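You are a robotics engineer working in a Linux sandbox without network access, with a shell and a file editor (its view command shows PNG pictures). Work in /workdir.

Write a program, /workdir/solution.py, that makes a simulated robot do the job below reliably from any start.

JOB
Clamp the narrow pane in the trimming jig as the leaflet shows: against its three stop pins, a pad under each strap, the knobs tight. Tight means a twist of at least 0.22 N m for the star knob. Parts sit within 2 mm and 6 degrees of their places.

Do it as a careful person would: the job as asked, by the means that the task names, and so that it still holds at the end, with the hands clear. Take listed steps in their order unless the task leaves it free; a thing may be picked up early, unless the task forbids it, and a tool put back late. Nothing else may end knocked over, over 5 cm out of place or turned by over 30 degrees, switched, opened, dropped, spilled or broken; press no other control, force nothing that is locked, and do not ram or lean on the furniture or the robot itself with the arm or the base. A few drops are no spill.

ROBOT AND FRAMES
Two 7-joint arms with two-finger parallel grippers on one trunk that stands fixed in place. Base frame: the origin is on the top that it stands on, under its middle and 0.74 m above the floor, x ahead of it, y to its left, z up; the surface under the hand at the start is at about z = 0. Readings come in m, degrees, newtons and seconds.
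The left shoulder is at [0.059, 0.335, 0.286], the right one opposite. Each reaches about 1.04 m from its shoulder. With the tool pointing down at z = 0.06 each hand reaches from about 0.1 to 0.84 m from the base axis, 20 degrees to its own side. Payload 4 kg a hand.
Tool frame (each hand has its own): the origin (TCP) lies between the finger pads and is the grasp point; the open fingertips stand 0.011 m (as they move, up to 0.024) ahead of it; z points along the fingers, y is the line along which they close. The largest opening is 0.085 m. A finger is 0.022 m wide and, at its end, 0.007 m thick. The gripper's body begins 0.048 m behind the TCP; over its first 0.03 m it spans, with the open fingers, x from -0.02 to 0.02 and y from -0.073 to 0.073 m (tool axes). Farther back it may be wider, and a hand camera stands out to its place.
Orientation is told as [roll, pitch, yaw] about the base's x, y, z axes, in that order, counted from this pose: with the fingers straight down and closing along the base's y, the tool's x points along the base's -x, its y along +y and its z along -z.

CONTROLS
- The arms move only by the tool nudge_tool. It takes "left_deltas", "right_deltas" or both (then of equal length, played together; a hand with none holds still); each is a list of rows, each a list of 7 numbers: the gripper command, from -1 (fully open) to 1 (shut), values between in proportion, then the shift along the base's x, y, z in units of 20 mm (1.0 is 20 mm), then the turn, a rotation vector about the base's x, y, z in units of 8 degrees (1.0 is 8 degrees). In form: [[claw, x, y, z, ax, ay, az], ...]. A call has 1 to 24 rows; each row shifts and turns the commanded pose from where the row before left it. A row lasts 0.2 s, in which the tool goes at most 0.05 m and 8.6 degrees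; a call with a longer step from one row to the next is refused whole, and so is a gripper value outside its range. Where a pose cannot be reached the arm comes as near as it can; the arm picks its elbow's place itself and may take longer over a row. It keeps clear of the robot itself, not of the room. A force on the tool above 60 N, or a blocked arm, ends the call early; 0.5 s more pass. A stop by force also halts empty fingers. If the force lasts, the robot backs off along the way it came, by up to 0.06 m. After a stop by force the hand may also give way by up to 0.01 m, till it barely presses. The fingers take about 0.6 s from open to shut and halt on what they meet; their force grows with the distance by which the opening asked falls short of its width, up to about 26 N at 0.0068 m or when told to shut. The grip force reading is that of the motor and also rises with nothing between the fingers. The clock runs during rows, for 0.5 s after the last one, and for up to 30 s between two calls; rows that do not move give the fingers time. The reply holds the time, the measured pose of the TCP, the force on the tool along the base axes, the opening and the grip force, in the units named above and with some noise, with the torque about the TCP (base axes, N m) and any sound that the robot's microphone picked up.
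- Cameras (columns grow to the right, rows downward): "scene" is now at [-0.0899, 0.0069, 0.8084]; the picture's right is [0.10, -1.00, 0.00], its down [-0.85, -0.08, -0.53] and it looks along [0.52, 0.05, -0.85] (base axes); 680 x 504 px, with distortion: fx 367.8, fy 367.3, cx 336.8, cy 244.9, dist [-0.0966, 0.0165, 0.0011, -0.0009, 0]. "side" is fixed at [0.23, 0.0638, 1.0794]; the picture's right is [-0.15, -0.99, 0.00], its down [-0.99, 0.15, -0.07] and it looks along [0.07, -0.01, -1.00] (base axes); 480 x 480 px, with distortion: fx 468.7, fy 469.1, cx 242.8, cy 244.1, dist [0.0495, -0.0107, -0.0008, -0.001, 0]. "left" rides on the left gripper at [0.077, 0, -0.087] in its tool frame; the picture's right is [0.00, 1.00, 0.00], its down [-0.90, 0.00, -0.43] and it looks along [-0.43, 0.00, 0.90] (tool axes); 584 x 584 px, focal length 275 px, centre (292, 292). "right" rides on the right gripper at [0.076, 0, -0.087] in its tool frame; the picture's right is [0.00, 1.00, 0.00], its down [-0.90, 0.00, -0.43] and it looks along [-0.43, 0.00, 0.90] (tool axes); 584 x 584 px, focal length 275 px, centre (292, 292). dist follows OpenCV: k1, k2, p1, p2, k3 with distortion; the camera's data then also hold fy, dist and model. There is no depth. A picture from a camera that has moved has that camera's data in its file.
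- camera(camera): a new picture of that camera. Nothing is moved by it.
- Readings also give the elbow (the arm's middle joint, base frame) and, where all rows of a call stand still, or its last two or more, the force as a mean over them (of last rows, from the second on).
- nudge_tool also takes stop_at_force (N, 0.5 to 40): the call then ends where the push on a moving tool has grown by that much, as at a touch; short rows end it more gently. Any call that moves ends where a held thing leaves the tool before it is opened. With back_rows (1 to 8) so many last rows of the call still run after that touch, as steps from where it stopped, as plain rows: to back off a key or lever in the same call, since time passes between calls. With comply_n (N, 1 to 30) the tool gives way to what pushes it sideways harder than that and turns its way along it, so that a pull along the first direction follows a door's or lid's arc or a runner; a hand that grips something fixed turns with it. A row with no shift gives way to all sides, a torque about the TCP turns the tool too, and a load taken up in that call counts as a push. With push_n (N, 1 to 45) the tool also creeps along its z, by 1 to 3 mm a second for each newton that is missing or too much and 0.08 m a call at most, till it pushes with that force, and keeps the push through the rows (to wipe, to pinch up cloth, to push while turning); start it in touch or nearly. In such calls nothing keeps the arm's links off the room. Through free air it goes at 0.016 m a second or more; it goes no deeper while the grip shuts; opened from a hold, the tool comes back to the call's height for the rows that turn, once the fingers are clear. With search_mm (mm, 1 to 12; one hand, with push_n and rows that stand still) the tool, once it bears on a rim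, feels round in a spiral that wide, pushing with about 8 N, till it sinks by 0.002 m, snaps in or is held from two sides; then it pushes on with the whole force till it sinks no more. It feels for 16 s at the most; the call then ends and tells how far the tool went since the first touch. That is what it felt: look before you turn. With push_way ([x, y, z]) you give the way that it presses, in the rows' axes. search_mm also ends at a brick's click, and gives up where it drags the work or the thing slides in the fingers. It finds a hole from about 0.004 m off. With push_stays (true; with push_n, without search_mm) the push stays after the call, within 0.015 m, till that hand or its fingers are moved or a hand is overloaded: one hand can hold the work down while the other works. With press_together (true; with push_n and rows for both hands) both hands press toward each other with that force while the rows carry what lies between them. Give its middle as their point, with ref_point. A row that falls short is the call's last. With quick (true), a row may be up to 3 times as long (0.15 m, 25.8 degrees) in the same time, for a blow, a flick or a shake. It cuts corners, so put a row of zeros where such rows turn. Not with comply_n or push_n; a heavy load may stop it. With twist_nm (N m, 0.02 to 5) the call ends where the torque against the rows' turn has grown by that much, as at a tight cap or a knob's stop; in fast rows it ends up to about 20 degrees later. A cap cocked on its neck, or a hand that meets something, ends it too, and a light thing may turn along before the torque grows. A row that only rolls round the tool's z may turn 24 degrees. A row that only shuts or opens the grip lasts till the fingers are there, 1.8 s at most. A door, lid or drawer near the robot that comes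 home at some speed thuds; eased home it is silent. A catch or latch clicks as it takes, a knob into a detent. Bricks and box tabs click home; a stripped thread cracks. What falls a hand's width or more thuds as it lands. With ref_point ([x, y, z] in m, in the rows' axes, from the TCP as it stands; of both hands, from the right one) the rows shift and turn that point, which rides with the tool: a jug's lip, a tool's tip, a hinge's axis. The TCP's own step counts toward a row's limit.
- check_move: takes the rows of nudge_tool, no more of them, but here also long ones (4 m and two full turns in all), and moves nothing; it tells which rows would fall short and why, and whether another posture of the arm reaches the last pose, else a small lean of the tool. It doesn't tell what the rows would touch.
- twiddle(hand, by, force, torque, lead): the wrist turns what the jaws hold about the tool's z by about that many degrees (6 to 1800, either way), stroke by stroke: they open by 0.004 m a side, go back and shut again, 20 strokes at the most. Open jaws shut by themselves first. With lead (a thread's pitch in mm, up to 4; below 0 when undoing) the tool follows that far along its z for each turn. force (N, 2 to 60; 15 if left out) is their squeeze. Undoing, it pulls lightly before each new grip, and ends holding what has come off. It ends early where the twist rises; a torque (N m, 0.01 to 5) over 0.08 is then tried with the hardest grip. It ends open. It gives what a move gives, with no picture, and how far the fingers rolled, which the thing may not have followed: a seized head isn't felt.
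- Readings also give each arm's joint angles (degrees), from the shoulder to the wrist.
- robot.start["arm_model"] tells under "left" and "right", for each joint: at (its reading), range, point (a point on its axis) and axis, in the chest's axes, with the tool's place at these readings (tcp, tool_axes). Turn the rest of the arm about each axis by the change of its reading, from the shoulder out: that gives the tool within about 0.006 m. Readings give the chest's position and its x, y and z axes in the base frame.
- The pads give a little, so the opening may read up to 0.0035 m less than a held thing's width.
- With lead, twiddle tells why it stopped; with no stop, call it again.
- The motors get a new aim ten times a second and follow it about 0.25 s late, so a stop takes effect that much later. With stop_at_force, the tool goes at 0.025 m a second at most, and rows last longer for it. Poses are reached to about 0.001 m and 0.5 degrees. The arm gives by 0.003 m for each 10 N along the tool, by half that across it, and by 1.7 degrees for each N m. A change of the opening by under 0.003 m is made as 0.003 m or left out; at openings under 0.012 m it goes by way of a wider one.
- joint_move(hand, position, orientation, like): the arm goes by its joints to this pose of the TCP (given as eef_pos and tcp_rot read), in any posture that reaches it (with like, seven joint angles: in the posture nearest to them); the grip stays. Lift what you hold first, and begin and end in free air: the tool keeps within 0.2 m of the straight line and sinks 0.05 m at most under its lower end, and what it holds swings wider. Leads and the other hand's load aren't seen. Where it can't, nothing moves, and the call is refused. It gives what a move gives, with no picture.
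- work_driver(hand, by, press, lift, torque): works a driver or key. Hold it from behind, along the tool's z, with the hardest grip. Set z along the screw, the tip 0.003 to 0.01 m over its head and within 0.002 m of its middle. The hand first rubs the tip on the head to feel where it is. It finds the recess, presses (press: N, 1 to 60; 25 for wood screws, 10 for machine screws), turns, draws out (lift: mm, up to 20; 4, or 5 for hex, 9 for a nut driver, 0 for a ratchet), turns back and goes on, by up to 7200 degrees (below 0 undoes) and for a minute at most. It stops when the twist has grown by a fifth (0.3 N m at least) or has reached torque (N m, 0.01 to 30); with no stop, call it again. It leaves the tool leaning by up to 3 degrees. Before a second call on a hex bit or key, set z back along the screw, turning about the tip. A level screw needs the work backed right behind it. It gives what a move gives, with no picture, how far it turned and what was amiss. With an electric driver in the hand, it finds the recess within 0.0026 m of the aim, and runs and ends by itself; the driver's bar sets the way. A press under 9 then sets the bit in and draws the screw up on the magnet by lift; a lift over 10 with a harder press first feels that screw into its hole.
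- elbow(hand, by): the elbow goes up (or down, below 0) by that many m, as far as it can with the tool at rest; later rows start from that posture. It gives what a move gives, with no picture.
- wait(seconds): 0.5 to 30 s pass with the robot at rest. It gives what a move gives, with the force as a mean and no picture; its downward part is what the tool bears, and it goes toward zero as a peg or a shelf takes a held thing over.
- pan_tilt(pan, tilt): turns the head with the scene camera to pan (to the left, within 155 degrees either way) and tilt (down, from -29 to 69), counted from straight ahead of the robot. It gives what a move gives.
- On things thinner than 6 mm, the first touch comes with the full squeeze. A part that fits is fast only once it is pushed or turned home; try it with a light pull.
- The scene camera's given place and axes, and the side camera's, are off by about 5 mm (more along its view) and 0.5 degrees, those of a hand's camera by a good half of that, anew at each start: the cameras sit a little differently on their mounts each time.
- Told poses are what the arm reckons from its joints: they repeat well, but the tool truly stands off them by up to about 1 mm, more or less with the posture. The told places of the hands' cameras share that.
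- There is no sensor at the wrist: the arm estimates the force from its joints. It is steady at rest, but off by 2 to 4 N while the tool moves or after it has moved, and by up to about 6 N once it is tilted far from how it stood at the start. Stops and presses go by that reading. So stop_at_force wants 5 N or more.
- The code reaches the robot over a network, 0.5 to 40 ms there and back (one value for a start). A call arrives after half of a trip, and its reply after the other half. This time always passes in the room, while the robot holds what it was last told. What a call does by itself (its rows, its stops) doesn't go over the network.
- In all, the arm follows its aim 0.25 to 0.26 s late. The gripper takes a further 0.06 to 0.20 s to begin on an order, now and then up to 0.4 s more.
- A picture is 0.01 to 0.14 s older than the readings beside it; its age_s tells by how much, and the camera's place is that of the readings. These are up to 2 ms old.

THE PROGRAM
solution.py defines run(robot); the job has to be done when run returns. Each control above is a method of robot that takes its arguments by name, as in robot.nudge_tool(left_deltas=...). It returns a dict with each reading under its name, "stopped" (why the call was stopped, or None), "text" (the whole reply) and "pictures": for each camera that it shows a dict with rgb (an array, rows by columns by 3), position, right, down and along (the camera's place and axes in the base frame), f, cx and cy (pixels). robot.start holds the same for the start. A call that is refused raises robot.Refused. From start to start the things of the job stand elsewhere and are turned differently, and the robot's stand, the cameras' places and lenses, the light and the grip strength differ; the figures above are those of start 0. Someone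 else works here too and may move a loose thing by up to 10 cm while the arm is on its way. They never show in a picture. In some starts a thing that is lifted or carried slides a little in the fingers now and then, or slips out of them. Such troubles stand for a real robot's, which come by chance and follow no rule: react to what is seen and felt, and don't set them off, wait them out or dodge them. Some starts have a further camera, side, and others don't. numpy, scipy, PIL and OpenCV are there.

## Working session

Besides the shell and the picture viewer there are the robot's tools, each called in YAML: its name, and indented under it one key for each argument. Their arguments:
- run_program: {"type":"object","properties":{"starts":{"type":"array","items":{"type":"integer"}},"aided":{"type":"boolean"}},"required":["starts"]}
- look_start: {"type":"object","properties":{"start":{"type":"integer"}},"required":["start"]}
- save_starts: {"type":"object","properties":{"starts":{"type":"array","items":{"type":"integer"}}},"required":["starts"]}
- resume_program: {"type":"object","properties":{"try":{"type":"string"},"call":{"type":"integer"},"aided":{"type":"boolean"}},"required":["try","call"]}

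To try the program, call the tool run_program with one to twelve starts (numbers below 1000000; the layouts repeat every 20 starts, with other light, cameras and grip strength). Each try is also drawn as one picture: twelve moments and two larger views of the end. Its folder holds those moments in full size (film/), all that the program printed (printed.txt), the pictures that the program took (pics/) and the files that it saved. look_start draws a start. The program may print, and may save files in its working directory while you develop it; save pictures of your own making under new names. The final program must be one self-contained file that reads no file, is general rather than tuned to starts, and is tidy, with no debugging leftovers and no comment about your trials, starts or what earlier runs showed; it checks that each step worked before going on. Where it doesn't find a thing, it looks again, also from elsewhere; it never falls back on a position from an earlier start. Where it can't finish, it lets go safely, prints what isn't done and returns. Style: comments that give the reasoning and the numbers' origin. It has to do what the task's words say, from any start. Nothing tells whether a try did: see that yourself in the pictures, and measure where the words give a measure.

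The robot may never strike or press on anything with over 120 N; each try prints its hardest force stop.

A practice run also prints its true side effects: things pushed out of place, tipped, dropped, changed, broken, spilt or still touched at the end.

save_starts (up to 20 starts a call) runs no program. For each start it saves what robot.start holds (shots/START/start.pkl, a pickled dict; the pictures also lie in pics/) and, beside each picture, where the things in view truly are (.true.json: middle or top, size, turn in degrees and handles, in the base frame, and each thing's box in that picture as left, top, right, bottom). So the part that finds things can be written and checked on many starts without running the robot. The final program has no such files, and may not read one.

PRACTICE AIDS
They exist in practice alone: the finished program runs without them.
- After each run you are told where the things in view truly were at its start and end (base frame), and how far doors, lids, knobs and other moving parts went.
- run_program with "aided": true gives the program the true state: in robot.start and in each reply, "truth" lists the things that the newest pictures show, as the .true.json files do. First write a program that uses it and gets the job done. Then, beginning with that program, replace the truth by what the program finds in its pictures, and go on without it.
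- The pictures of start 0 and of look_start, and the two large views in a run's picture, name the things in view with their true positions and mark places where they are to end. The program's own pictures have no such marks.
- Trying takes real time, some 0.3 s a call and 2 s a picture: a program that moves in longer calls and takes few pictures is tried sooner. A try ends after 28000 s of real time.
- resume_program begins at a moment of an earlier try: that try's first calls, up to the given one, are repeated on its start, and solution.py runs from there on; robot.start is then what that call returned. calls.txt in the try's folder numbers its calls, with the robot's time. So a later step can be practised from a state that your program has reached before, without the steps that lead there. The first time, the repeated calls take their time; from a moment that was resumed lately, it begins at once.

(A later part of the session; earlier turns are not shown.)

```bash
cd /workdir; cat dev/p3_view.py
```

```text
# ----------------------------------------------------------------------------
# Seeing.  Colour says roughly where a part is; its edges then say exactly.
# ----------------------------------------------------------------------------
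class View:
    """A picture with the pose of its camera and the solids that stand in its way."""

    def __init__(self, picture, blockers=()):
        self.rgb = np.asarray(picture["rgb"])[:, :, :3].astype(np.float32)
        self.frame = pose(1000 * np.array(picture["position"]))
        self.frame[:3, :3] = Rotation.from_matrix(
            np.array([picture["right"], picture["down"], picture["along"]], float).T).as_matrix()
        self.focal = np.array([picture["f"], picture.get("fy", picture["f"])], float)
        self.centre = np.array([picture["cx"], picture["cy"]], float) - 0.5
        self.dist = np.array(picture.get("dist", np.zeros(5)), float)
        self.blockers = list(blockers)
        self.smooth = cv2.GaussianBlur(self.rgb, (0, 0), 0.7)
        self._maps = {}

    @property
    def eye(self):
        return self.frame[:3, 3]

    def pixels(self, local):
        """Pixels of points given in the camera's frame."""
        xy = local[..., :2] / np.maximum(local[..., 2:], 1e-3)
        if self.dist.any():
            k1, k2, p1, p2, k3 = self.dist[:5]
            x, y = np.clip(xy[..., 0], -1.5, 1.5), np.clip(xy[..., 1], -1.5, 1.5)
            r2 = x * x + y * y
            gain = 1 + r2 * (k1 + r2 * (k2 + r2 * k3))
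            xy = np.stack([x * gain + 2 * p1 * x * y + p2 * (r2 + 2 * x * x),
                           y * gain + 2 * p2 * x * y + p1 * (r2 + 2 * y * y)], -1)
        return np.clip(xy * self.focal + self.centre, -9999, 9999)

    def project(self, points):
        return self.pixels(apply(inv(self.frame), points))

    def on_plane(self, uv, z):
        """Where the sight lines of pixels meet the level plane at height z."""
        lens = np.array([[self.focal[0], 0, self.centre[0]], [0, self.focal[1], self.centre[1]], [0, 0, 1]])
        xy = cv2.undistortPoints(np.array(uv, float).reshape(-1, 1, 2), lens, self.dist).reshape(-1, 2)
        ways = np.c_[xy, np.ones(len(xy))] @ self.frame[:3, :3].T
        return self.eye + ways * ((z - self.eye[2]) / np.minimum(ways[:, 2], -1e-3))[:, None]

    def inside(self, uv, margin=3):
        return ((uv >= margin) & (uv < np.array(self.rgb.shape[1::-1]) - 1 - margin)).all(-1)

    def sees(self, points, others=()):
        ok = self.inside(self.project(points))
        for solid in self.blockers:
            ok &= ~solid.hides(points, self.eye, 0.3)
        for solid in others:
            ok &= ~solid.hides(points, self.eye, -0.3)
        return ok

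    def colours(self, uv):
        uv = np.asarray(uv, np.float32)
        grid = uv.reshape(len(uv), -1, 2)
        out = cv2.remap(self.smooth, grid[..., 0], grid[..., 1], cv2.INTER_LINEAR, borderMode=cv2.BORDER_REPLICATE)
        return out.reshape(*uv.shape[:-1], 3)

    def covered(self, solids):
        """The pixels that solids cover."""
        mask = np.zeros(self.rgb.shape[:2], np.uint8)
        for solid in solids:
            local = apply(inv(self.frame), solid.wire)
            if (local[:, 2] > 5).sum() > 2:
                cv2.fillConvexPoly(mask, cv2.convexHull(self.pixels(local[local[:, 2] > 5]).round().astype(np.int32)), 1)
        return mask > 0

    def sample(self, image, points, outside):
        """The image's values where points fall."""
        uv = self.project(points)
        ok = self.inside(uv, 0)
        at = np.where(ok[..., None], uv + 0.5, 0).astype(int)
        return np.where(ok, image[at[..., 1], at[..., 0]], outside)

    def tints(self):
        """Each pixel's colour relative to the wood (see Kind), and the wood's pixels."""
        log = np.log(self.smooth + 8)
        a, b, light = log[..., 0] - log[..., 1], log[..., 1] - log[..., 2], log[..., 1]
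        wood = (a > 0.08) & (a < 0.45) & (b > 0.15) & (b < 0.55) & (light > 3.8)
        for width in (0.1, 0.06):
            if wood.sum() > 500:
                a, b = a - np.median(a[wood]), b - np.median(b[wood])
                wood = (np.abs(a) < width) & (np.abs(b) < width)
        # The light falls off across the bench, so brightness is judged against the wood nearby.
        level = np.median(light[wood]) if wood.any() else np.median(light)
        share, total = (cv2.GaussianBlur(cv2.resize(image.astype(np.float32), None, fx=0.25, fy=0.25,
                                                    interpolation=cv2.INTER_AREA), (0, 0), 7)
                        for image in (wood, wood * (light - level)))
        return a, b, light - level - cv2.resize(total / (share + 0.01), light.shape[::-1]), wood

    def edge_maps(self, blur):
        """For twelve directions, how surely (0 to 1) an edge runs across each pixel."""
        if blur not in self._maps:
            image = np.log(cv2.GaussianBlur(self.rgb, (0, 0), 1.0) + DARK)
            gx, gy = (cv2.Sobel(image, cv2.CV_32F, a, b, scale=0.125) for a, b in ((1, 0), (0, 1)))
            xx, xy, yy = (gx * gx).mean(2), (gx * gy).mean(2), (gy * gy).mean(2)
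            maps = []
            for a in np.arange(12) * np.pi / 12:
                c, s = np.float32(np.cos(a)), np.float32(np.sin(a))
                across = c * c * xx + 2 * c * s * xy + s * s * yy
                strength = np.maximum(across - 3 * (xx + yy - across), 0)
                sure = strength / (strength + FAINT ** 2)
                maps.append(cv2.GaussianBlur(sure, (0, 0), blur) if blur else sure)
            self._maps[blur] = np.array(maps, np.float16)
        return self._maps[blur]


DARK = 25.0    # grey levels added before taking ratios, so that grain in the dark isn't an edge
FAINT = 0.025  # relative change per pixel at which an edge is half believed; grain gives about 0.008


class Trace:
    """The visible edge points of a shape in a view, each matched to an edge of the picture."""

    def __init__(self, view, shape, T, others=()):
        self.view, self.shape = view, shape
        eye = apply(inv(T), view.eye)
        points, ways, facing = shape.edges(eye)
        keep = np.flatnonzero(facing)
        for solid in shape.solids:
            keep = keep[~solid.hides(points[keep], eye, -0.3)]
        self.possible = shape.rows[keep, 12].sum()
        self.keep = keep[view.sees(apply(T, points[keep]), others)]
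        self.points, self.ways, self.weight = points[self.keep], ways[self.keep], shape.rows[self.keep, 12]
        self.uv = view.project(apply(T, self.points))
        self.run = unit(view.project(apply(T, self.points + 0.1 * self.ways)) - self.uv)
        self.normal = self.run[:, ::-1] * (1, -1)

    def match(self, reach):
        """Pick the likeliest edge along each normal, within about reach pixels."""
        self.offset, self.trust = np.zeros((2, len(self.keep)))
        if len(self.keep):
            steps = np.arange(-2 * int(2 * reach + 2), 2 * int(2 * reach + 2) + 1) * 0.5
            line = self.uv[:, None] + steps[:, None] * self.normal[:, None]
            profile = sum(self.view.colours(line + k * self.run[:, None]) for k in (-1.2, 0, 1.2)) / 3
            slope = np.sqrt(((profile[:, 2:] - profile[:, :-2]) ** 2).mean(2))
            before, at, after = slope[:, :-2], slope[:, 1:-1], slope[:, 2:]
            strength = at / (profile[:, 2:-2].mean(2) + DARK)
            sure = strength ** 2 / (strength ** 2 + FAINT ** 2) * ((at >= before) & (at > after))
            where = steps[2:-2] + 0.25 * (after - before) / np.maximum(2 * at - before - after, 1e-6) * (sure > 0)
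            best = (sure * strength ** 0.3 * np.exp(-0.5 * (where / reach) ** 2)).argmax(1)
            rows = np.arange(len(best))
            self.offset, self.trust = where[rows, best], sure[rows, best]
        self.found = self.uv + self.offset[:, None] * self.normal
        return self

    def misfit(self, camera_from_shape, points=None):
        local = apply(camera_from_shape, self.points if points is None else points)
        return ((self.view.pixels(local) - self.found) * self.normal).sum(1)

    def agreement(self):
        """The weight of the points that lie on an edge of the picture."""
        return float((self.weight * self.trust * np.exp(-0.5 * (self.offset / 0.8) ** 2)).sum())


def robust_step(misfit, weight, x, spread, scale):
    """Gauss-Newton on misfit(x) (pixels) with Cauchy weights; spread is the prior's width about 0."""
    base = misfit(x)
    jacobian = np.stack([(misfit(x + 1e-3 * e) - base) / 1e-3 for e in np.eye(len(x))], 1)
    prior = np.diag(1 / np.asarray(spread, float) ** 2)
    step = np.zeros(len(x))
    for _ in range(4):
        w = weight / (1 + ((base + jacobian @ step) / scale) ** 2)
        step = -np.linalg.solve(jacobian.T @ (jacobian * w[:, None]) + prior, jacobian.T @ (w * base) + prior @ x)
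    return x + step


LEVEL = (10, 10, 0, 0, 0, 20)  # how a part that lies on a known level may differ from a guess


def fit(views, shape, T, spread=LEVEL, frame=None, others=(), reaches=(3, 2, 1.2, 1)):
    """Move a shape till its edges lie on those of the pictures.  spread is how far it
    may well go along and about the axes of frame (the base's axes at the shape, if left
    out).  Returns the pose and the share of its visible edges that the pictures confirm."""
    frame = pose(T[:3, 3]) if frame is None else frame
    start, x = inv(frame) @ T, np.zeros(6)

    def at(x):
        return frame @ pose(x[:3], x[3:]) @ start

    for reach in reaches:
        traces = [Trace(view, shape, at(x), others).match(reach) for view in views]
        cameras = [inv(view.frame) for view in views]
        x = robust_step(lambda x: np.concatenate([t.misfit(c @ at(x)) for t, c in zip(traces, cameras)]),
                        np.concatenate([t.weight * t.trust for t in traces]), x,
                        np.maximum(spread, 1e-4), reach / 2)
    traces = [Trace(view, shape, at(x), others).match(1) for view in views]
    # A shape that is mostly hidden isn't confirmed by the little that shows.
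    return at(x), min(t.agreement() / max(t.weight.sum(), 0.4 * t.possible, 1) * shape.likeness(t.view, at(x)) for t in traces)


def best_move(view, shape, T, moves, others=(), blur=1.5):
    """Of many small moves (4x4, in the base frame), the pose whose edges suit the picture best."""
    trace = Trace(view, shape, T, others)
    some = slice(None, None, len(trace.keep) // 120 + 1)
    if len(trace.keep) < 8:
        return T, 0.0
    to_camera = inv(view.frame) @ np.asarray(moves) @ T
    uv, ahead = (view.pixels(np.einsum("mij,nj->mni", to_camera[:, :3, :3], points[some]) + to_camera[:, None, :3, 3])
                 for points in (trace.points, trace.points + 0.1 * trace.ways))
    way = np.round(np.arctan2(uv[..., 0] - ahead[..., 0], ahead[..., 1] - uv[..., 1]) * 12 / np.pi).astype(int) % 12
    ok = view.inside(uv, 0)
    at = np.where(ok[..., None], uv + 0.5, 0).astype(int)
    scores = (view.edge_maps(blur)[way, at[..., 1], at[..., 0]] * ok) @ trace.weight[some] / trace.weight[some].sum()
    return moves[scores.argmax()] @ T, float(scores.max())


def plane_moves(frame, xs, ys, turns):
    """Shifts along a frame's x and y with turns about its z, each given as (how far, in what steps)."""
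    x, y, turn = (v.ravel() for v in np.meshgrid(
        *(np.linspace(-far, far, 2 * int(np.ceil(far / step)) + 1) for far, step in (xs, ys, turns))))
    moves = np.tile(np.eye(4), (len(x), 1, 1))
    moves[:, :3, :3], moves[:, 0, 3], moves[:, 1, 3] = axis_turns(turn, "z"), x, y
    return frame @ moves @ inv(frame)


def best_patches(view, mask, places, yaws, inner, outer, apart, least, ground=False):
    """Ground frames where the inner points fall on the mask (0 to 1) and the outer ones
    on wood or other ground, best first and at least apart from each other."""
    if not len(places):
        return []
    a, b, light, _ = view.tints
    bare = (a + b > -0.2) & (a < 0.15) & (light < 0.2) | ground
    beside = np.where(mask > 0, mask, np.where(bare, 0, 0.7))
    scores = []
    for yaw in yaws:
        turn = flat(0, 0, 0, yaw)
        hit, miss = (view.sample(image, places[:, None] + apply(turn, points), 0.4).mean(1)
                     for image, points in ((mask, inner), (beside, outer)))
        scores.append(hit - miss)
    best, yaw = np.max(scores, 0), np.asarray(yaws)[np.argmax(scores, 0)]
    found = []
    while best.max() > least and len(found) < 8:
        top = best.argmax()
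        # Small round things score alike over a few places; the middle of those is meant.
        near = np.linalg.norm(places - places[top], axis=1)
        alike = (near < 0.5 * apart) & (best > best[top] - 0.03)
        found.append((flat(*places[alike].mean(0), yaw[top]), best[top]))
        best[near < apart] = -1
    return found


def patch(half, z, margin):
    """Points within a level rectangle, and round it at a margin."""
    counts = np.clip(np.round(half / 4), 3, 9).astype(int)
    inner = corners(*(np.linspace(-1, 1, n) * max(h - 3, 0.7 * h) for h, n in zip(half, counts)), (z,))
    outer = corners(*(np.linspace(-1, 1, n + 1) * (h + margin) for h, n in zip(half, counts)), (z,))
    return inner, outer[(np.abs(outer[:, :2]) > half + margin - 0.01).any(1)]


def bench_places(step):
    """The part of the bench that the arms can reach."""
    return np.stack(np.meshgrid(np.arange(0.0, 760, step), np.arange(-850.0, 850, step), [0.0]), -1).reshape(-1, 3)


def find_jig(view):
    """The jig is the one large grey patch with wood all round it; its edges tell front from back."""
    a, b, light, wood = view.tints
    mask = np.where(view.covered(view.blockers), 0.4, (a + b < -0.3) & (light < 0.3))
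    places = bench_places(8)
    places = places[view.sample(mask, places, 0) > 0.5]
    best = None, 0.0
    for ground, _ in best_patches(view, mask, places, np.arange(-90, 90, 6), *patch(np.array([85, 125]), PLATE, 14), 100, 0.5)[:2]:
        for yaw in (0, 180):
            T = ground @ flat(0, 0, 0, yaw) @ flat(-10, 0, PLATE)
            T, _ = best_move(view, JIG, T, plane_moves(T, (15, 2.5), (15, 2.5), (6, 1.5)))
            best = max(best, fit([view], JIG, T, (10, 10, 5, 0, 0, 10)), key=lambda found: found[1])
    return best[0] if best[1] > 0.4 else None


def find_leaflet(view):
    """The leaflet is the white sheet that rises from the wood behind the work."""
    a, b, light, wood = view.tints
    hidden = view.covered(view.blockers)
    mask = np.where(hidden, 0.4, np.where(wood, 0.0, np.where((light > 0.1) & (a + b < -0.2), 1.0, 0.6)))
    slope = np.array([0.5, 0, 0.866])
    along = np.linspace(-200, 200, 13)
    inner = np.array([y * EY + 10 * slope for y in along] + [y * EY + s * slope for y in (-200, 200) for s in range(30, 200, 25)])
    outer = np.array([y * EY - 14 * EX for y in along] + [y * EY + s * slope for y in (-228, 228) for s in range(10, 130, 20)])
    places = bench_places(8)
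    places = places[(places[:, 0] > 300) & (view.sample(mask, places + 10 * slope, 0) > 0.9)]
    for T, _ in best_patches(view, mask, places, np.arange(-40, 41, 2.5), inner, outer, 400, 0.4)[:1]:
        T, _ = best_move(view, LEAFLET, T, plane_moves(T, (12, 3), (18, 3), (3, 1)))
        return fit([view], LEAFLET, T)[0]
    return None


def find_clutter(view, known):
    """Solids round the blue things (tape roll, tape measure) that share the bench."""
    a, b, light, _ = view.tints
    blue = ((b < -0.65) & ~view.covered(view.blockers + known)).astype(np.uint8)
    count, _, stats, centres = cv2.connectedComponentsWithStats(cv2.dilate(blue, np.ones((5, 5), np.uint8)))
    spots = [view.on_plane(centres[k], 25)[0] for k in range(1, count) if stats[k, cv2.CC_STAT_AREA] > 60]
    return [Solid(np.vstack([ring(62, z, spot, 12) for z in (0, 70)]), 10.0) for spot in spots if 250 < spot[0] < 900]


def bare_plate(view, top):
    """Which of the pixels of the plate's top show nothing on it.  It is bluer than a strap by 0.1
    or more, and keeps its hue within 0.03; the pane is green, with a darker frame and glints."""
    a, b, light, _ = view.tints
    if not top.any():
        return top
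    return top & (np.abs(a - np.median(a[top])) + np.abs(b - np.median(b[top])) < 0.055) & (np.abs(light) < 0.5)


class Thing:
    """A part where it was last seen, how well its edges and its colour fitted, and from how far.
    One that leans on others is askew; rest is then the nearest way of lying."""

    def __init__(self, kind, rest, T, quality, distance, askew=False):
        self.kind, self.rest, self.T, self.quality, self.distance = kind, rest, T, quality, distance
        self.askew, self.score = askew, 0.0

    @property
    def ground(self):
        return self.T @ inv(self.rest.T)

    @property
    def middle(self):
        return apply(self.ground, (0, 0, self.rest.height))

    @property
    def solids(self):
        return self.kind.shape.placed(self.T)

    def refit(self, views, others, up=0.0):
        """Fit it to more pictures, within its way of lying, and up to so far above or below."""
        spread = (5, 5, 5, 5, 5, 5) if self.askew else (5, 5, up, 0, 0, 10 * bool(self.rest.period))
        self.T, self.quality = fit(views, self.kind.shape, self.T, spread, pose(self.middle), others)


def right_way_up(strap, views, others):
    """A strap as it was taken to lie, or else turned over, whichever suits its nose in some close pictures."""
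    def likeness(thing):
        traces = [Trace(view, NOSE, thing.T, others).match(1) for view in views]
        return sum(trace.agreement() for trace in traces) / max(sum(trace.weight.sum() for trace in traces), 1)

    T = strap.T @ pose((0, 0, 11.9), (180, 0, 0))
    turned = Thing(STRAP, STRAP.nearest_rest(T), T, 0.0, 0.0, strap.askew)
    turned.refit(views, others, 0.5)
    print("      nose", round(likeness(strap), 2), round(likeness(turned), 2))  # dev
    return turned if likeness(turned) > likeness(strap) + 0.03 else strap


def on_sight_line(view, point, z):
    return view.eye + (point - view.eye) * (z - view.eye[2]) / (point[2] - view.eye[2])


def patch_moves(ground, rest, step):
    """The moves to try about a patch of colour.  Shadows and the fingers shift it, most of all along a long part."""
    xs, ys = ((max(5, half / 3), step) for half in rest.half)
    return plane_moves(ground, xs, ys, (9 * bool(rest.period), np.degrees(step / rest.half.max())))


def start_yaws(kind, rest, yaw, step):
    """The patch of an oblong part tells its direction, but for half a turn."""
    return yaw + np.arange(0, rest.period, 180) if kind.rests[0].period >= 180 else np.arange(0, rest.period or 1, step)


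def fit_lying(view, kind, rest, middle, yaw, others, floor):
    """Fit a part, lying in one way, whose coloured bulk is seen towards the point middle."""
    middle = on_sight_line(view, middle, floor + rest.height)
    distance = norm(middle - view.eye)
    step = max(0.8, 1.2 * distance / view.focal[0])  # about a pixel
    grounds = [flat(*middle[:2], floor, turn) for turn in start_yaws(kind, rest, yaw, 18)]
    tries = sorted((best_move(view, kind.shape, ground @ rest.T, patch_moves(ground, rest, step), others, 1.0)
                    for ground in grounds), key=lambda found: -found[1])
    spread = (10, 10, 0, 0, 0, 20 * bool(rest.period))
    fits = [fit([view], kind.shape, T, spread, pose(middle), others, (2, 1.2, 1)) for T, _ in tries[:2 + len(tries) // 5]]
    thing = Thing(kind, rest, *max(fits, key=lambda found: found[1]), distance)
    if any(solid.gap(thing.middle) < -5 for solid in others):
        thing.quality = 0.0  # it has only borrowed the edges of what it lies inside
    return thing


TILTS = np.vstack([np.zeros(3), ring(14, 0, count=6), ring(30, 0, count=12)[1::2]])


def fit_askew(view, kind, middle, yaw, others):
    """The fits of a part that may lean on others: in any attitude, at any height on the sight line."""
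    middle = on_sight_line(view, middle, 30)
    distance, tries = norm(middle - view.eye), []
    lifts = np.array([pose(on_sight_line(view, middle, z) - middle) for z in (15, 30, 45, 60)])
    for rest in kind.rests:
        for turn in start_yaws(kind, rest, yaw, 24):
            frame = flat(*middle, turn)
            moves = (lifts[:, None] @ patch_moves(frame, rest, (2.5 + rest.half.max() / 30) * distance / view.focal[0])).reshape(-1, 4, 4)
            tries += [best_move(view, kind.shape, frame @ pose(turn=tilt) @ raised(rest.T, -rest.height), moves, blur=2.0) for tilt in TILTS]
    things = []
    for T, _ in sorted(tries, key=lambda found: -found[1])[:14]:
        for reaches in ((5, 3, 2), (2, 1.2, 1)):
            T, quality = fit([view], kind.shape, T, (15,) * 6, pose(on_sight_line(view, middle, T[2, 3])), others, reaches)
        if not kind.rests[0].period:  # a round part is spun like one that lies on its side
            T = T @ flat(0, 0, 0, heading(-T[2]))
        thing = Thing(kind, kind.nearest_rest(T), T, quality, distance, True)
        # It can neither float nor sink into anything; one picture tells the height within some 5 mm.
        if abs(min(clearance(thing.solids, others, 9), *(solid.low[2] for solid in thing.solids))) < 6:
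            things.append(thing)
    return things


def find_parts(view, kind, taken, ground, bare, others, floors, askew):
    """The parts of a kind that a picture shows.  The pixels in taken are accounted for, those in
    ground show something that a part may lie on, and those in bare show that none does; others
    are the solids of all else, and floors(kind, rest, point) gives the heights on which a part
    may lie there.  With askew, a part that fits poorly is also tried leaning on others."""
    a, b, light, wood = view.tints
    seen = kind.tint(a, b, light) & ~bare
    bench = np.zeros(wood.shape, np.uint8)
    solid_wood = cv2.findNonZero(cv2.erode(wood.astype(np.uint8), np.ones((7, 7), np.uint8)) | ground)
    if solid_wood is not None:
        cv2.fillConvexPoly(bench, cv2.convexHull(solid_wood), 1)
    mask = np.where(taken, 0.4, seen).astype(np.float32) * bench
    upright = kind.rests[0]
    places = bench_places(3 if upright.half.max() < 30 else 5)
    places = places[np.linalg.norm((places - view.eye)[:, :2], axis=1) < 1.25 * view.eye[2]]
    near = cv2.dilate((seen & ~taken).astype(np.uint8), np.ones((5, 5), np.uint8)) & bench
    places = places[view.sample(near, places + upright.height * EZ, 0) > 0]
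    # What shows against the jig or the block is looked for at their height, on the same sight line.
    sights = view.eye - places - upright.height * EZ
    places += sights * (PLATE / sights[:, 2] * view.sample(ground, places + upright.height * EZ, 0))[:, None]
    yaws = np.arange(0, 180, 7.5 if upright.half.max() > 30 else 15) if upright.period >= 180 else [0]
    things = []
    for place, score in best_patches(view, mask, places, yaws, *patch(upright.half, upright.height, 8),
                                     1.6 * upright.half.min(), 0.3 if askew else 0.45, ground):
        middle, yaw = apply(place, upright.height * EZ), heading(place[:, 0])
        if any(view.sample(view.covered(thing.solids), middle, False) for thing in things if thing.quality > 0.6):
            continue
        options = []
        for rest in kind.rests:
            options += [fit_lying(view, kind, rest, middle, yaw, others, floor) for floor in floors(kind, rest, middle)]
            # Parts mostly lie upright; other ways are tried only where that fits poorly.
            if max(thing.quality for thing in options) > 0.8:
                break
        else:
            if askew and min(solid.gap(middle) for solid in others) < norm(upright.half) + 12:
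                options += fit_askew(view, kind, middle, yaw, others)
        best = max(options, key=lambda thing: thing.quality + 0.08 * (thing.rest is upright) - 0.1 * thing.askew)
        best.score = score
        things.append(best)
    return things
```

run_program:
  starts: [27,33,29,30,31,32,34,35,38,39,44,56]

```text
start 27: the program ran to its end; ended at 1411 s after 455 calls; force stops 0; side effects: none; picture: runs/017_start27/film.png
truly, at the start (base frame, m): stop pin middle [0.344, 0.385, 0.017], turned 165.0 degrees; stop pin middle [0.361, 0.298, 0.017], turned -101.0 degrees; stop pin middle [0.489, 0.114, 0.023], turned -92.0 degrees; narrow framed pane middle [0.174, 0.254, 0.005], turned -69.0 degrees; plywood pad middle [0.144, -0.029, 0.006], turned 171.0 degrees; short clamp strap middle [0.397, -0.205, 0.006], turned -45.0 degrees; plywood pad middle [0.288, -0.234, 0.006], turned -7.0 degrees; short clamp strap middle [0.418, -0.323, 0.006], turned 61.0 degrees; star knob middle [0.186, -0.392, 0.011], turned -139.0 degrees; star knob middle [0.459, -0.44, 0.011], turned 1.0 degrees; pin block middle [0.491, 0.164, 0.01], turned -92.0 degrees; leaflet middle [0.636, 0.017, 0.133], turned -92.0 degrees
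truly, at the end (base frame, m): stop pin middle [0.355, 0.084, 0.023], turned 136.0 degrees; stop pin middle [0.319, 0.05, 0.023], turned -131.0 degrees; stop pin middle [0.318, -0.05, 0.023], turned -124.0 degrees; narrow framed pane middle [0.355, 0.0, 0.025], turned -90.0 degrees; plywood pad middle [0.356, -0.046, 0.034], turned -89.0 degrees; short clamp strap middle [0.393, 0.045, 0.046], turned -90.0 degrees; plywood pad middle [0.355, 0.045, 0.034], turned -90.0 degrees; short clamp strap middle [0.392, -0.046, 0.046], turned -90.0 degrees; star knob middle [0.399, -0.045, 0.063], turned 141.0 degrees; star knob middle [0.399, 0.045, 0.063], turned 23.0 degrees
The pane is clamped.
real 1359 cpu 142

start 33: the program ran to its end; ended at 1385 s after 434 calls; force stops 0; side effects: none; picture: runs/017_start33/film.png
truly, at the start (base frame, m): stop pin middle [0.284, 0.024, 0.017], turned -118.0 degrees; stop pin middle [0.459, 0.111, 0.017], turned -40.0 degrees; stop pin middle [0.45, -0.045, 0.017], turned 51.0 degrees; narrow framed pane middle [0.165, -0.007, 0.005], turned 148.0 degrees; plywood pad middle [0.186, -0.375, 0.006], turned 66.0 degrees; short clamp strap middle [0.433, -0.324, 0.006], turned -45.0 degrees; plywood pad middle [0.327, -0.491, 0.006], turned -3.0 degrees; short clamp strap middle [0.35, -0.412, 0.006], turned 175.0 degrees; star knob middle [0.171, -0.528, 0.011], turned -121.0 degrees; star knob middle [0.465, -0.55, 0.011], turned -167.0 degrees; leaflet middle [0.634, -0.139, 0.133], turned -82.0 degrees; pin block middle [0.355, 0.07, 0.01], turned -90.0 degrees
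truly, at the end (base frame, m): stop pin middle [0.269, -0.25, 0.023], turned -118.0 degrees; stop pin middle [0.305, -0.116, 0.023], turned -67.0 degrees; stop pin middle [0.268, -0.15, 0.023], turned 20.0 degrees; narrow framed pane middle [0.305, -0.2, 0.025], turned 90.0 degrees; plywood pad middle [0.306, -0.246, 0.034], turned 90.0 degrees; short clamp strap middle [0.342, -0.156, 0.046], turned -89.0 degrees; plywood pad middle [0.304, -0.155, 0.034], turned 90.0 degrees; short clamp strap middle [0.342, -0.246, 0.046], turned -89.0 degrees; star knob middle [0.349, -0.155, 0.063], turned -97.0 degrees; star knob middle [0.349, -0.245, 0.063], turned -160.0 degrees
Trouble: the pad isn't where it seemed to be.
The pane is clamped.
real 1347 cpu 131

start 29: the program ran to its end; ended at 1345 s after 438 calls; force stops 0; side effects: none; picture: runs/017_start29/film.png
truly, at the start (base frame, m): stop pin middle [0.506, 0.388, 0.017], turned 116.0 degrees; stop pin middle [0.509, 0.286, 0.017], turned -132.0 degrees; stop pin middle [0.263, 0.167, 0.017], turned -70.0 degrees; narrow framed pane middle [0.214, 0.299, 0.005], turned -57.0 degrees; plywood pad middle [0.308, -0.193, 0.006], turned -4.0 degrees; short clamp strap middle [0.417, -0.179, 0.006], turned 74.0 degrees; plywood pad middle [0.361, -0.331, 0.006], turned -121.0 degrees; short clamp strap middle [0.443, -0.299, 0.006], turned 21.0 degrees; star knob middle [0.196, -0.303, 0.011], turned 128.0 degrees; star knob middle [0.37, -0.257, 0.011], turned -122.0 degrees; leaflet middle [0.625, -0.042, 0.133], turned -78.0 degrees; pin block middle [0.405, 0.27, 0.01], turned -90.0 degrees; tape measure middle [0.725, -0.48, 0.033], turned -115.0 degrees
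truly, at the end (base frame, m): stop pin middle [0.318, -0.051, 0.023], turned 57.0 degrees; stop pin middle [0.319, 0.05, 0.023], turned 170.0 degrees; stop pin middle [0.355, 0.084, 0.023], turned -67.0 degrees; narrow framed pane middle [0.355, 0.0, 0.025], turned -90.0 degrees; plywood pad middle [0.356, -0.046, 0.034], turned -90.0 degrees; short clamp strap middle [0.393, -0.045, 0.046], turned -89.0 degrees; plywood pad middle [0.356, 0.044, 0.034], turned 91.0 degrees; short clamp strap middle [0.393, 0.044, 0.046], turned -90.0 degrees; star knob middle [0.399, -0.045, 0.063], turned 104.0 degrees; star knob middle [0.399, 0.045, 0.063], turned -165.0 degrees
The pane is clamped.
real 1412 cpu 209

start 30: the program ran to its end; ended at 1430 s after 453 calls; force stops 0; side effects: none; picture: runs/017_start30/film.png
truly, at the start (base frame, m): stop pin middle [0.353, 0.4, 0.017], turned -28.0 degrees; stop pin middle [0.474, 0.254, 0.017], turned 76.0 degrees; stop pin middle [0.518, 0.05, 0.017], turned -16.0 degrees; narrow framed pane middle [0.227, 0.278, 0.005], turned -83.0 degrees; plywood pad middle [0.167, -0.045, 0.006], turned -42.0 degrees; short clamp strap middle [0.341, -0.193, 0.006], turned -102.0 degrees; plywood pad middle [0.11, -0.224, 0.006], turned -109.0 degrees; short clamp strap middle [0.456, -0.208, 0.006], turned -104.0 degrees; star knob middle [0.316, -0.381, 0.011], turned 149.0 degrees; star knob middle [0.446, -0.329, 0.011], turned -179.0 degrees; pin block middle [0.405, 0.27, 0.01], turned -90.0 degrees; leaflet middle [0.674, -0.02, 0.133], turned -100.0 degrees; tape measure middle [0.725, -0.48, 0.033], turned -115.0 degrees
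truly, at the end (base frame, m): stop pin middle [0.319, -0.05, 0.023], turned -92.0 degrees; stop pin middle [0.355, 0.084, 0.023], turned 50.0 degrees; stop pin middle [0.318, 0.05, 0.023], turned -47.0 degrees; narrow framed pane middle [0.355, 0.0, 0.025], turned -90.0 degrees; plywood pad middle [0.356, -0.045, 0.034], turned 90.0 degrees; short clamp strap middle [0.393, -0.046, 0.046], turned -90.0 degrees; plywood pad middle [0.356, 0.045, 0.034], turned 90.0 degrees; short clamp strap middle [0.393, 0.044, 0.046], turned -90.0 degrees; star knob middle [0.399, 0.045, 0.063], turned 111.0 degrees; star knob middle [0.399, -0.045, 0.063], turned 169.0 degrees
The pane is clamped.
real 1379 cpu 133

start 31: the program ran to its end; ended at 1579 s after 523 calls; force stops 0; side effects: none; picture: runs/017_start31/film.png
truly, at the start (base frame, m): stop pin middle [0.513, 0.352, 0.017], turned 50.0 degrees; stop pin middle [0.497, 0.205, 0.017], turned -141.0 degrees; stop pin middle [0.446, 0.161, 0.017], turned -119.0 degrees; narrow framed pane middle [0.22, 0.289, 0.005], turned 87.0 degrees; plywood pad middle [0.296, -0.186, 0.006], turned -154.0 degrees; short clamp strap middle [0.496, -0.213, 0.006], turned 123.0 degrees; plywood pad middle [0.371, -0.22, 0.006], turned 20.0 degrees; short clamp strap middle [0.458, -0.301, 0.006], turned 116.0 degrees; star knob middle [0.256, -0.393, 0.011], turned 93.0 degrees; star knob middle [0.451, -0.414, 0.011], turned 166.0 degrees; pin block middle [0.405, 0.27, 0.01], turned -90.0 degrees; leaflet middle [0.639, 0.089, 0.133], turned -92.0 degrees
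truly, at the end (base frame, m): stop pin middle [0.318, -0.05, 0.023], turned 146.0 degrees; stop pin middle [0.355, 0.084, 0.023], turned -173.0 degrees; stop pin middle [0.318, 0.05, 0.023], turned -152.0 degrees; narrow framed pane middle [0.355, 0.0, 0.025], turned 90.0 degrees; plywood pad middle [0.356, -0.046, 0.034], turned 90.0 degrees; short clamp strap middle [0.392, -0.045, 0.046], turned -90.0 degrees; plywood pad middle [0.357, 0.044, 0.034], turned 90.0 degrees; short clamp strap middle [0.392, 0.045, 0.046], turned -89.0 degrees; star knob middle [0.399, 0.045, 0.063], turned 78.0 degrees; star knob middle [0.399, -0.045, 0.063], turned 167.0 degrees
Trouble: the stop pin slipped out of the left hand.
Trouble: the strap slipped out of the right hand.
Trouble: the strap lies the other way up than it seemed.
The pane is clamped.
real 1529 cpu 181

start 32: the program ran to its end; ended at 1077 s after 403 calls; force stops 0; side effects: none; picture: runs/017_start32/film.png
truly, at the start (base frame, m): stop pin middle [0.567, 0.281, 0.017], turned -41.0 degrees; stop pin middle [0.396, 0.278, 0.023], turned -100.0 degrees; stop pin middle [0.492, 0.244, 0.017], turned -160.0 degrees; narrow framed pane middle [0.264, 0.254, 0.005], turned -61.0 degrees; plywood pad middle [0.221, -0.111, 0.006], turned 159.0 degrees; short clamp strap middle [0.37, -0.195, 0.006], turned -6.0 degrees; plywood pad middle [0.21, -0.308, 0.006], turned -165.0 degrees; short clamp strap middle [0.286, -0.221, 0.006], turned -101.0 degrees; star knob middle [0.233, -0.377, 0.011], turned -34.0 degrees; star knob middle [0.408, -0.342, 0.011], turned -82.0 degrees; pin block middle [0.396, 0.278, 0.01], turned -100.0 degrees; leaflet middle [0.64, -0.039, 0.133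], turned -107.0 degrees; tape measure middle [0.725, -0.48, 0.033], turned -115.0 degrees
truly, at the end (base frame, m): stop pin middle [0.318, 0.05, 0.023], turned -100.0 degrees; stop pin middle [0.355, 0.084, 0.023], turned -131.0 degrees; stop pin middle [0.319, -0.05, 0.023], turned 172.0 degrees; narrow framed pane middle [0.355, 0.0, 0.025], turned -90.0 degrees; plywood pad middle [0.355, 0.046, 0.034], turned 90.0 degrees; short clamp strap middle [0.392, 0.045, 0.046], turned -90.0 degrees; plywood pad middle [0.355, -0.046, 0.034], turned 90.0 degrees; short clamp strap middle [0.392, -0.045, 0.046], turned -90.0 degrees; star knob middle [0.399, 0.045, 0.063], turned -59.0 degrees; star knob middle [0.399, -0.045, 0.063], turned -96.0 degrees
The pane is clamped.
real 1122 cpu 125

start 34: the program ran to its end; ended at 1059 s after 422 calls; force stops 0; side effects: none; picture: runs/017_start34/film.png
truly, at the start (base frame, m): stop pin middle [0.515, 0.33, 0.017], turned 160.0 degrees; stop pin middle [0.472, 0.273, 0.017], turned -139.0 degrees; stop pin middle [0.486, 0.114, 0.017], turned 136.0 degrees; narrow framed pane middle [0.274, 0.234, 0.005], turned -142.0 degrees; plywood pad middle [0.235, -0.15, 0.006], turned -38.0 degrees; short clamp strap middle [0.453, -0.189, 0.006], turned 74.0 degrees; plywood pad middle [0.141, -0.142, 0.006], turned 136.0 degrees; short clamp strap middle [0.419, -0.25, 0.006], turned -102.0 degrees; star knob middle [0.208, -0.331, 0.011], turned 19.0 degrees; star knob middle [0.35, -0.331, 0.011], turned -74.0 degrees; pin block middle [0.405, 0.27, 0.01], turned -90.0 degrees; leaflet middle [0.645, 0.078, 0.133], turned -85.0 degrees; tape measure middle [0.725, -0.48, 0.033],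 turned -115.0 degrees
truly, at the end (base frame, m): stop pin middle [0.319, 0.05, 0.023], turned 101.0 degrees; stop pin middle [0.355, 0.084, 0.023], turned -170.0 degrees; stop pin middle [0.319, -0.05, 0.023], turned 107.0 degrees; narrow framed pane middle [0.355, 0.0, 0.025], turned -90.0 degrees; plywood pad middle [0.356, -0.045, 0.034], turned -91.0 degrees; short clamp strap middle [0.392, -0.045, 0.046], turned -90.0 degrees; plywood pad middle [0.355, 0.044, 0.034], turned 90.0 degrees; short clamp strap middle [0.393, 0.045, 0.046], turned -90.0 degrees; star knob middle [0.399, 0.045, 0.063], turned -10.0 degrees; star knob middle [0.399, -0.045, 0.063], turned -90.0 degrees
The pane is clamped.
real 1093 cpu 126

start 35: the program ran to its end; ended at 1220 s after 456 calls; force stops 0; side effects: none; picture: runs/017_start35/film.png
truly, at the start (base frame, m): stop pin middle [0.381, 0.328, 0.017], turned -137.0 degrees; stop pin middle [0.337, 0.284, 0.017], turned 177.0 degrees; stop pin middle [0.378, 0.066, 0.017], turned 50.0 degrees; narrow framed pane middle [0.207, 0.236, 0.005], turned 140.0 degrees; plywood pad middle [0.214, -0.215, 0.006], turned 26.0 degrees; short clamp strap middle [0.511, -0.264, 0.006], turned -100.0 degrees; plywood pad middle [0.426, -0.423, 0.006], turned 154.0 degrees; short clamp strap middle [0.456, -0.346, 0.006], turned -111.0 degrees; star knob middle [0.212, -0.348, 0.011], turned 133.0 degrees; star knob middle [0.473, -0.5, 0.011], turned 151.0 degrees; leaflet middle [0.6, 0.006, 0.133], turned -85.0 degrees; pin block middle [0.405, 0.17, 0.01], turned -90.0 degrees; tape measure middle [0.725, -0.58, 0.033], turned -115.0 degrees
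truly, at the end (base frame, m): stop pin middle [0.319, -0.15, 0.023], turned 162.0 degrees; stop pin middle [0.319, -0.05, 0.023], turned 177.0 degrees; stop pin middle [0.355, -0.016, 0.023], turned 49.0 degrees; narrow framed pane middle [0.355, -0.1, 0.025], turned 90.0 degrees; plywood pad middle [0.355, -0.146, 0.034], turned 90.0 degrees; short clamp strap middle [0.391, -0.145, 0.046], turned -90.0 degrees; plywood pad middle [0.355, -0.054, 0.034], turned -90.0 degrees; short clamp strap middle [0.392, -0.055, 0.046], turned -90.0 degrees; star knob middle [0.399, -0.145, 0.063], turned 107.0 degrees; star knob middle [0.399, -0.055, 0.063], turned -177.0 degrees
Trouble: the pane slipped out of the right hand.
The pane is clamped.
real 1214 cpu 125

start 38: the program ran to its end; ended at 1140 s after 457 calls; force stops 0; side effects: none; picture: runs/017_start38/film.png
truly, at the start (base frame, m): stop pin middle [0.581, 0.34, 0.017], turned 45.0 degrees; stop pin middle [0.39, 0.406, 0.023], turned -98.0 degrees; stop pin middle [0.329, 0.311, 0.017], turned -129.0 degrees; narrow framed pane middle [0.232, 0.238, 0.005], turned -118.0 degrees; plywood pad middle [0.178, 0.028, 0.006], turned -54.0 degrees; short clamp strap middle [0.404, -0.12, 0.006], turned -102.0 degrees; plywood pad middle [0.198, -0.127, 0.006], turned -144.0 degrees; short clamp strap middle [0.433, -0.209, 0.006], turned -132.0 degrees; star knob middle [0.105, -0.218, 0.011], turned 179.0 degrees; star knob middle [0.283, -0.321, 0.011], turned -151.0 degrees; pin block middle [0.39, 0.406, 0.01], turned -98.0 degrees; leaflet middle [0.598, -0.024, 0.133], turned -92.0 degrees
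truly, at the end (base frame, m): stop pin middle [0.318, 0.05, 0.023], turned -13.0 degrees; stop pin middle [0.318, 0.15, 0.023], turned -159.0 degrees; stop pin middle [0.355, 0.184, 0.023], turned -157.0 degrees; narrow framed pane middle [0.355, 0.1, 0.025], turned -90.0 degrees; plywood pad middle [0.355, 0.055, 0.034], turned -90.0 degrees; short clamp strap middle [0.392, 0.144, 0.046], turned -90.0 degrees; plywood pad middle [0.355, 0.145, 0.034], turned -90.0 degrees; short clamp strap middle [0.393, 0.055, 0.046], turned -90.0 degrees; star knob middle [0.399, 0.145, 0.063], turned 143.0 degrees; star knob middle [0.399, 0.055, 0.063], turned -153.0 degrees; pin block middle [0.389, 0.406, 0.01], turned -98.0 degrees
Trouble: the pane slipped out of the right hand.
The pane is clamped.
real 1214 cpu 160

start 39: the program ran to its end; ended at 1015 s after 397 calls; force stops 0; side effects: none; picture: runs/017_start39/film.png
truly, at the start (base frame, m): stop pin middle [0.361, -0.083, 0.017], turned -104.0 degrees; stop pin middle [0.467, 0.045, 0.017], turned -152.0 degrees; stop pin middle [0.469, -0.09, 0.017], turned -128.0 degrees; narrow framed pane middle [0.216, -0.004, 0.005], turned 158.0 degrees; plywood pad middle [0.187, -0.365, 0.006], turned -11.0 degrees; short clamp strap middle [0.382, -0.483, 0.006], turned 104.0 degrees; plywood pad middle [0.265, -0.417, 0.006], turned -133.0 degrees; short clamp strap middle [0.395, -0.64, 0.006], turned -177.0 degrees; star knob middle [0.166, -0.529, 0.011], turned 79.0 degrees; star knob middle [0.314, -0.631, 0.011], turned 38.0 degrees; pin block middle [0.405, 0.02, 0.01], turned -90.0 degrees; leaflet middle [0.586, -0.359, 0.133], turned -102.0 degrees
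truly, at the end (base frame, m): stop pin middle [0.319, -0.3, 0.023], turned -103.0 degrees; stop pin middle [0.318, -0.2, 0.023], turned 177.0 degrees; stop pin middle [0.355, -0.165, 0.023], turned -159.0 degrees; narrow framed pane middle [0.354, -0.25, 0.025], turned 90.0 degrees; plywood pad middle [0.355, -0.295, 0.034], turned 90.0 degrees; short clamp strap middle [0.392, -0.205, 0.046], turned -90.0 degrees; plywood pad middle [0.355, -0.205, 0.034], turned -91.0 degrees; short clamp strap middle [0.392, -0.295, 0.046], turned -90.0 degrees; star knob middle [0.399, -0.295, 0.063], turned 91.0 degrees; star knob middle [0.399, -0.205, 0.063], turned 87.0 degrees; brass end plate middle [0.405, 0.9, 0.005], turned -90.0 degrees
Trouble: the pane slipped out of the left hand.
The pane is clamped.
real 1101 cpu 133

start 44: the program ran to its end; ended at 1087 s after 417 calls; force stops 0; side effects: none; picture: runs/017_start44/film.png
truly, at the start (base frame, m): stop pin middle [0.489, 0.353, 0.017], turned 87.0 degrees; stop pin middle [0.48, 0.219, 0.017], turned 86.0 degrees; stop pin middle [0.42, 0.162, 0.009], turned -175.0 degrees; narrow framed pane middle [0.276, 0.31, 0.005], turned -84.0 degrees; plywood pad middle [0.217, -0.059, 0.006], turned -28.0 degrees; short clamp strap middle [0.339, -0.195, 0.006], turned -67.0 degrees; plywood pad middle [0.31, -0.285, 0.006], turned 109.0 degrees; short clamp strap middle [0.473, -0.201, 0.006], turned -83.0 degrees; star knob middle [0.216, -0.216, 0.011], turned 149.0 degrees; star knob middle [0.381, -0.281, 0.011], turned 31.0 degrees; leaflet middle [0.678, 0.079, 0.133], turned -85.0 degrees; pin block middle [0.405, 0.27, 0.01], turned -90.0 degrees
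truly, at the end (base frame, m): stop pin middle [0.355, 0.084, 0.023], turned 25.0 degrees; stop pin middle [0.318, 0.05, 0.023], turned 58.0 degrees; stop pin middle [0.319, -0.05, 0.023], turned -19.0 degrees; narrow framed pane middle [0.355, 0.0, 0.025], turned -90.0 degrees; plywood pad middle [0.355, 0.046, 0.034], turned 90.0 degrees; short clamp strap middle [0.393, -0.045, 0.046], turned -90.0 degrees; plywood pad middle [0.356, -0.046, 0.034], turned -90.0 degrees; short clamp strap middle [0.392, 0.045, 0.046], turned -90.0 degrees; star knob middle [0.399, -0.045, 0.063], turned 138.0 degrees; star knob middle [0.399, 0.045, 0.063], turned -3.0 degrees
The pane is clamped.
real 1175 cpu 146

start 56: the program ran to its end; ended at 1234 s after 456 calls; force stops 0; side effects: none; picture: runs/017_start56/film.png
truly, at the start (base frame, m): stop pin middle [0.334, 0.252, 0.017], turned -57.0 degrees; stop pin middle [0.491, 0.27, 0.017], turned -134.0 degrees; stop pin middle [0.502, 0.052, 0.017], turned 141.0 degrees; narrow framed pane middle [0.2, 0.174, 0.005], turned -77.0 degrees; plywood pad middle [0.233, -0.115, 0.006], turned 7.0 degrees; short clamp strap middle [0.387, -0.192, 0.006], turned -95.0 degrees; plywood pad middle [0.069, -0.107, 0.006], turned 38.0 degrees; short clamp strap middle [0.375, -0.142, 0.006], turned -93.0 degrees; star knob middle [0.335, -0.247, 0.011], turned -63.0 degrees; star knob middle [0.401, -0.412, 0.011], turned -113.0 degrees; pin block middle [0.405, 0.27, 0.01], turned -90.0 degrees; leaflet middle [0.667, 0.039, 0.133], turned -83.0 degrees; tape measure middle [0.725, -0.48, 0.033], turned -115.0 degrees
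truly, at the end (base frame, m): stop pin middle [0.355, 0.085, 0.023], turned -58.0 degrees; stop pin middle [0.318, 0.05, 0.023], turned -163.0 degrees; stop pin middle [0.318, -0.05, 0.023], turned 112.0 degrees; narrow framed pane middle [0.355, 0.0, 0.025], turned -90.0 degrees; plywood pad middle [0.355, -0.045, 0.034], turned 90.0 degrees; short clamp strap middle [0.392, 0.045, 0.046], turned -90.0 degrees; plywood pad middle [0.355, 0.044, 0.034], turned 90.0 degrees; short clamp strap middle [0.392, -0.045, 0.046], turned -90.0 degrees; star knob middle [0.399, -0.045, 0.063], turned -99.0 degrees; star knob middle [0.399, 0.045, 0.063], turned -96.0 degrees
Trouble: the star knob slipped out of the left hand.
The pane is clamped.
real 1347 cpu 241
```

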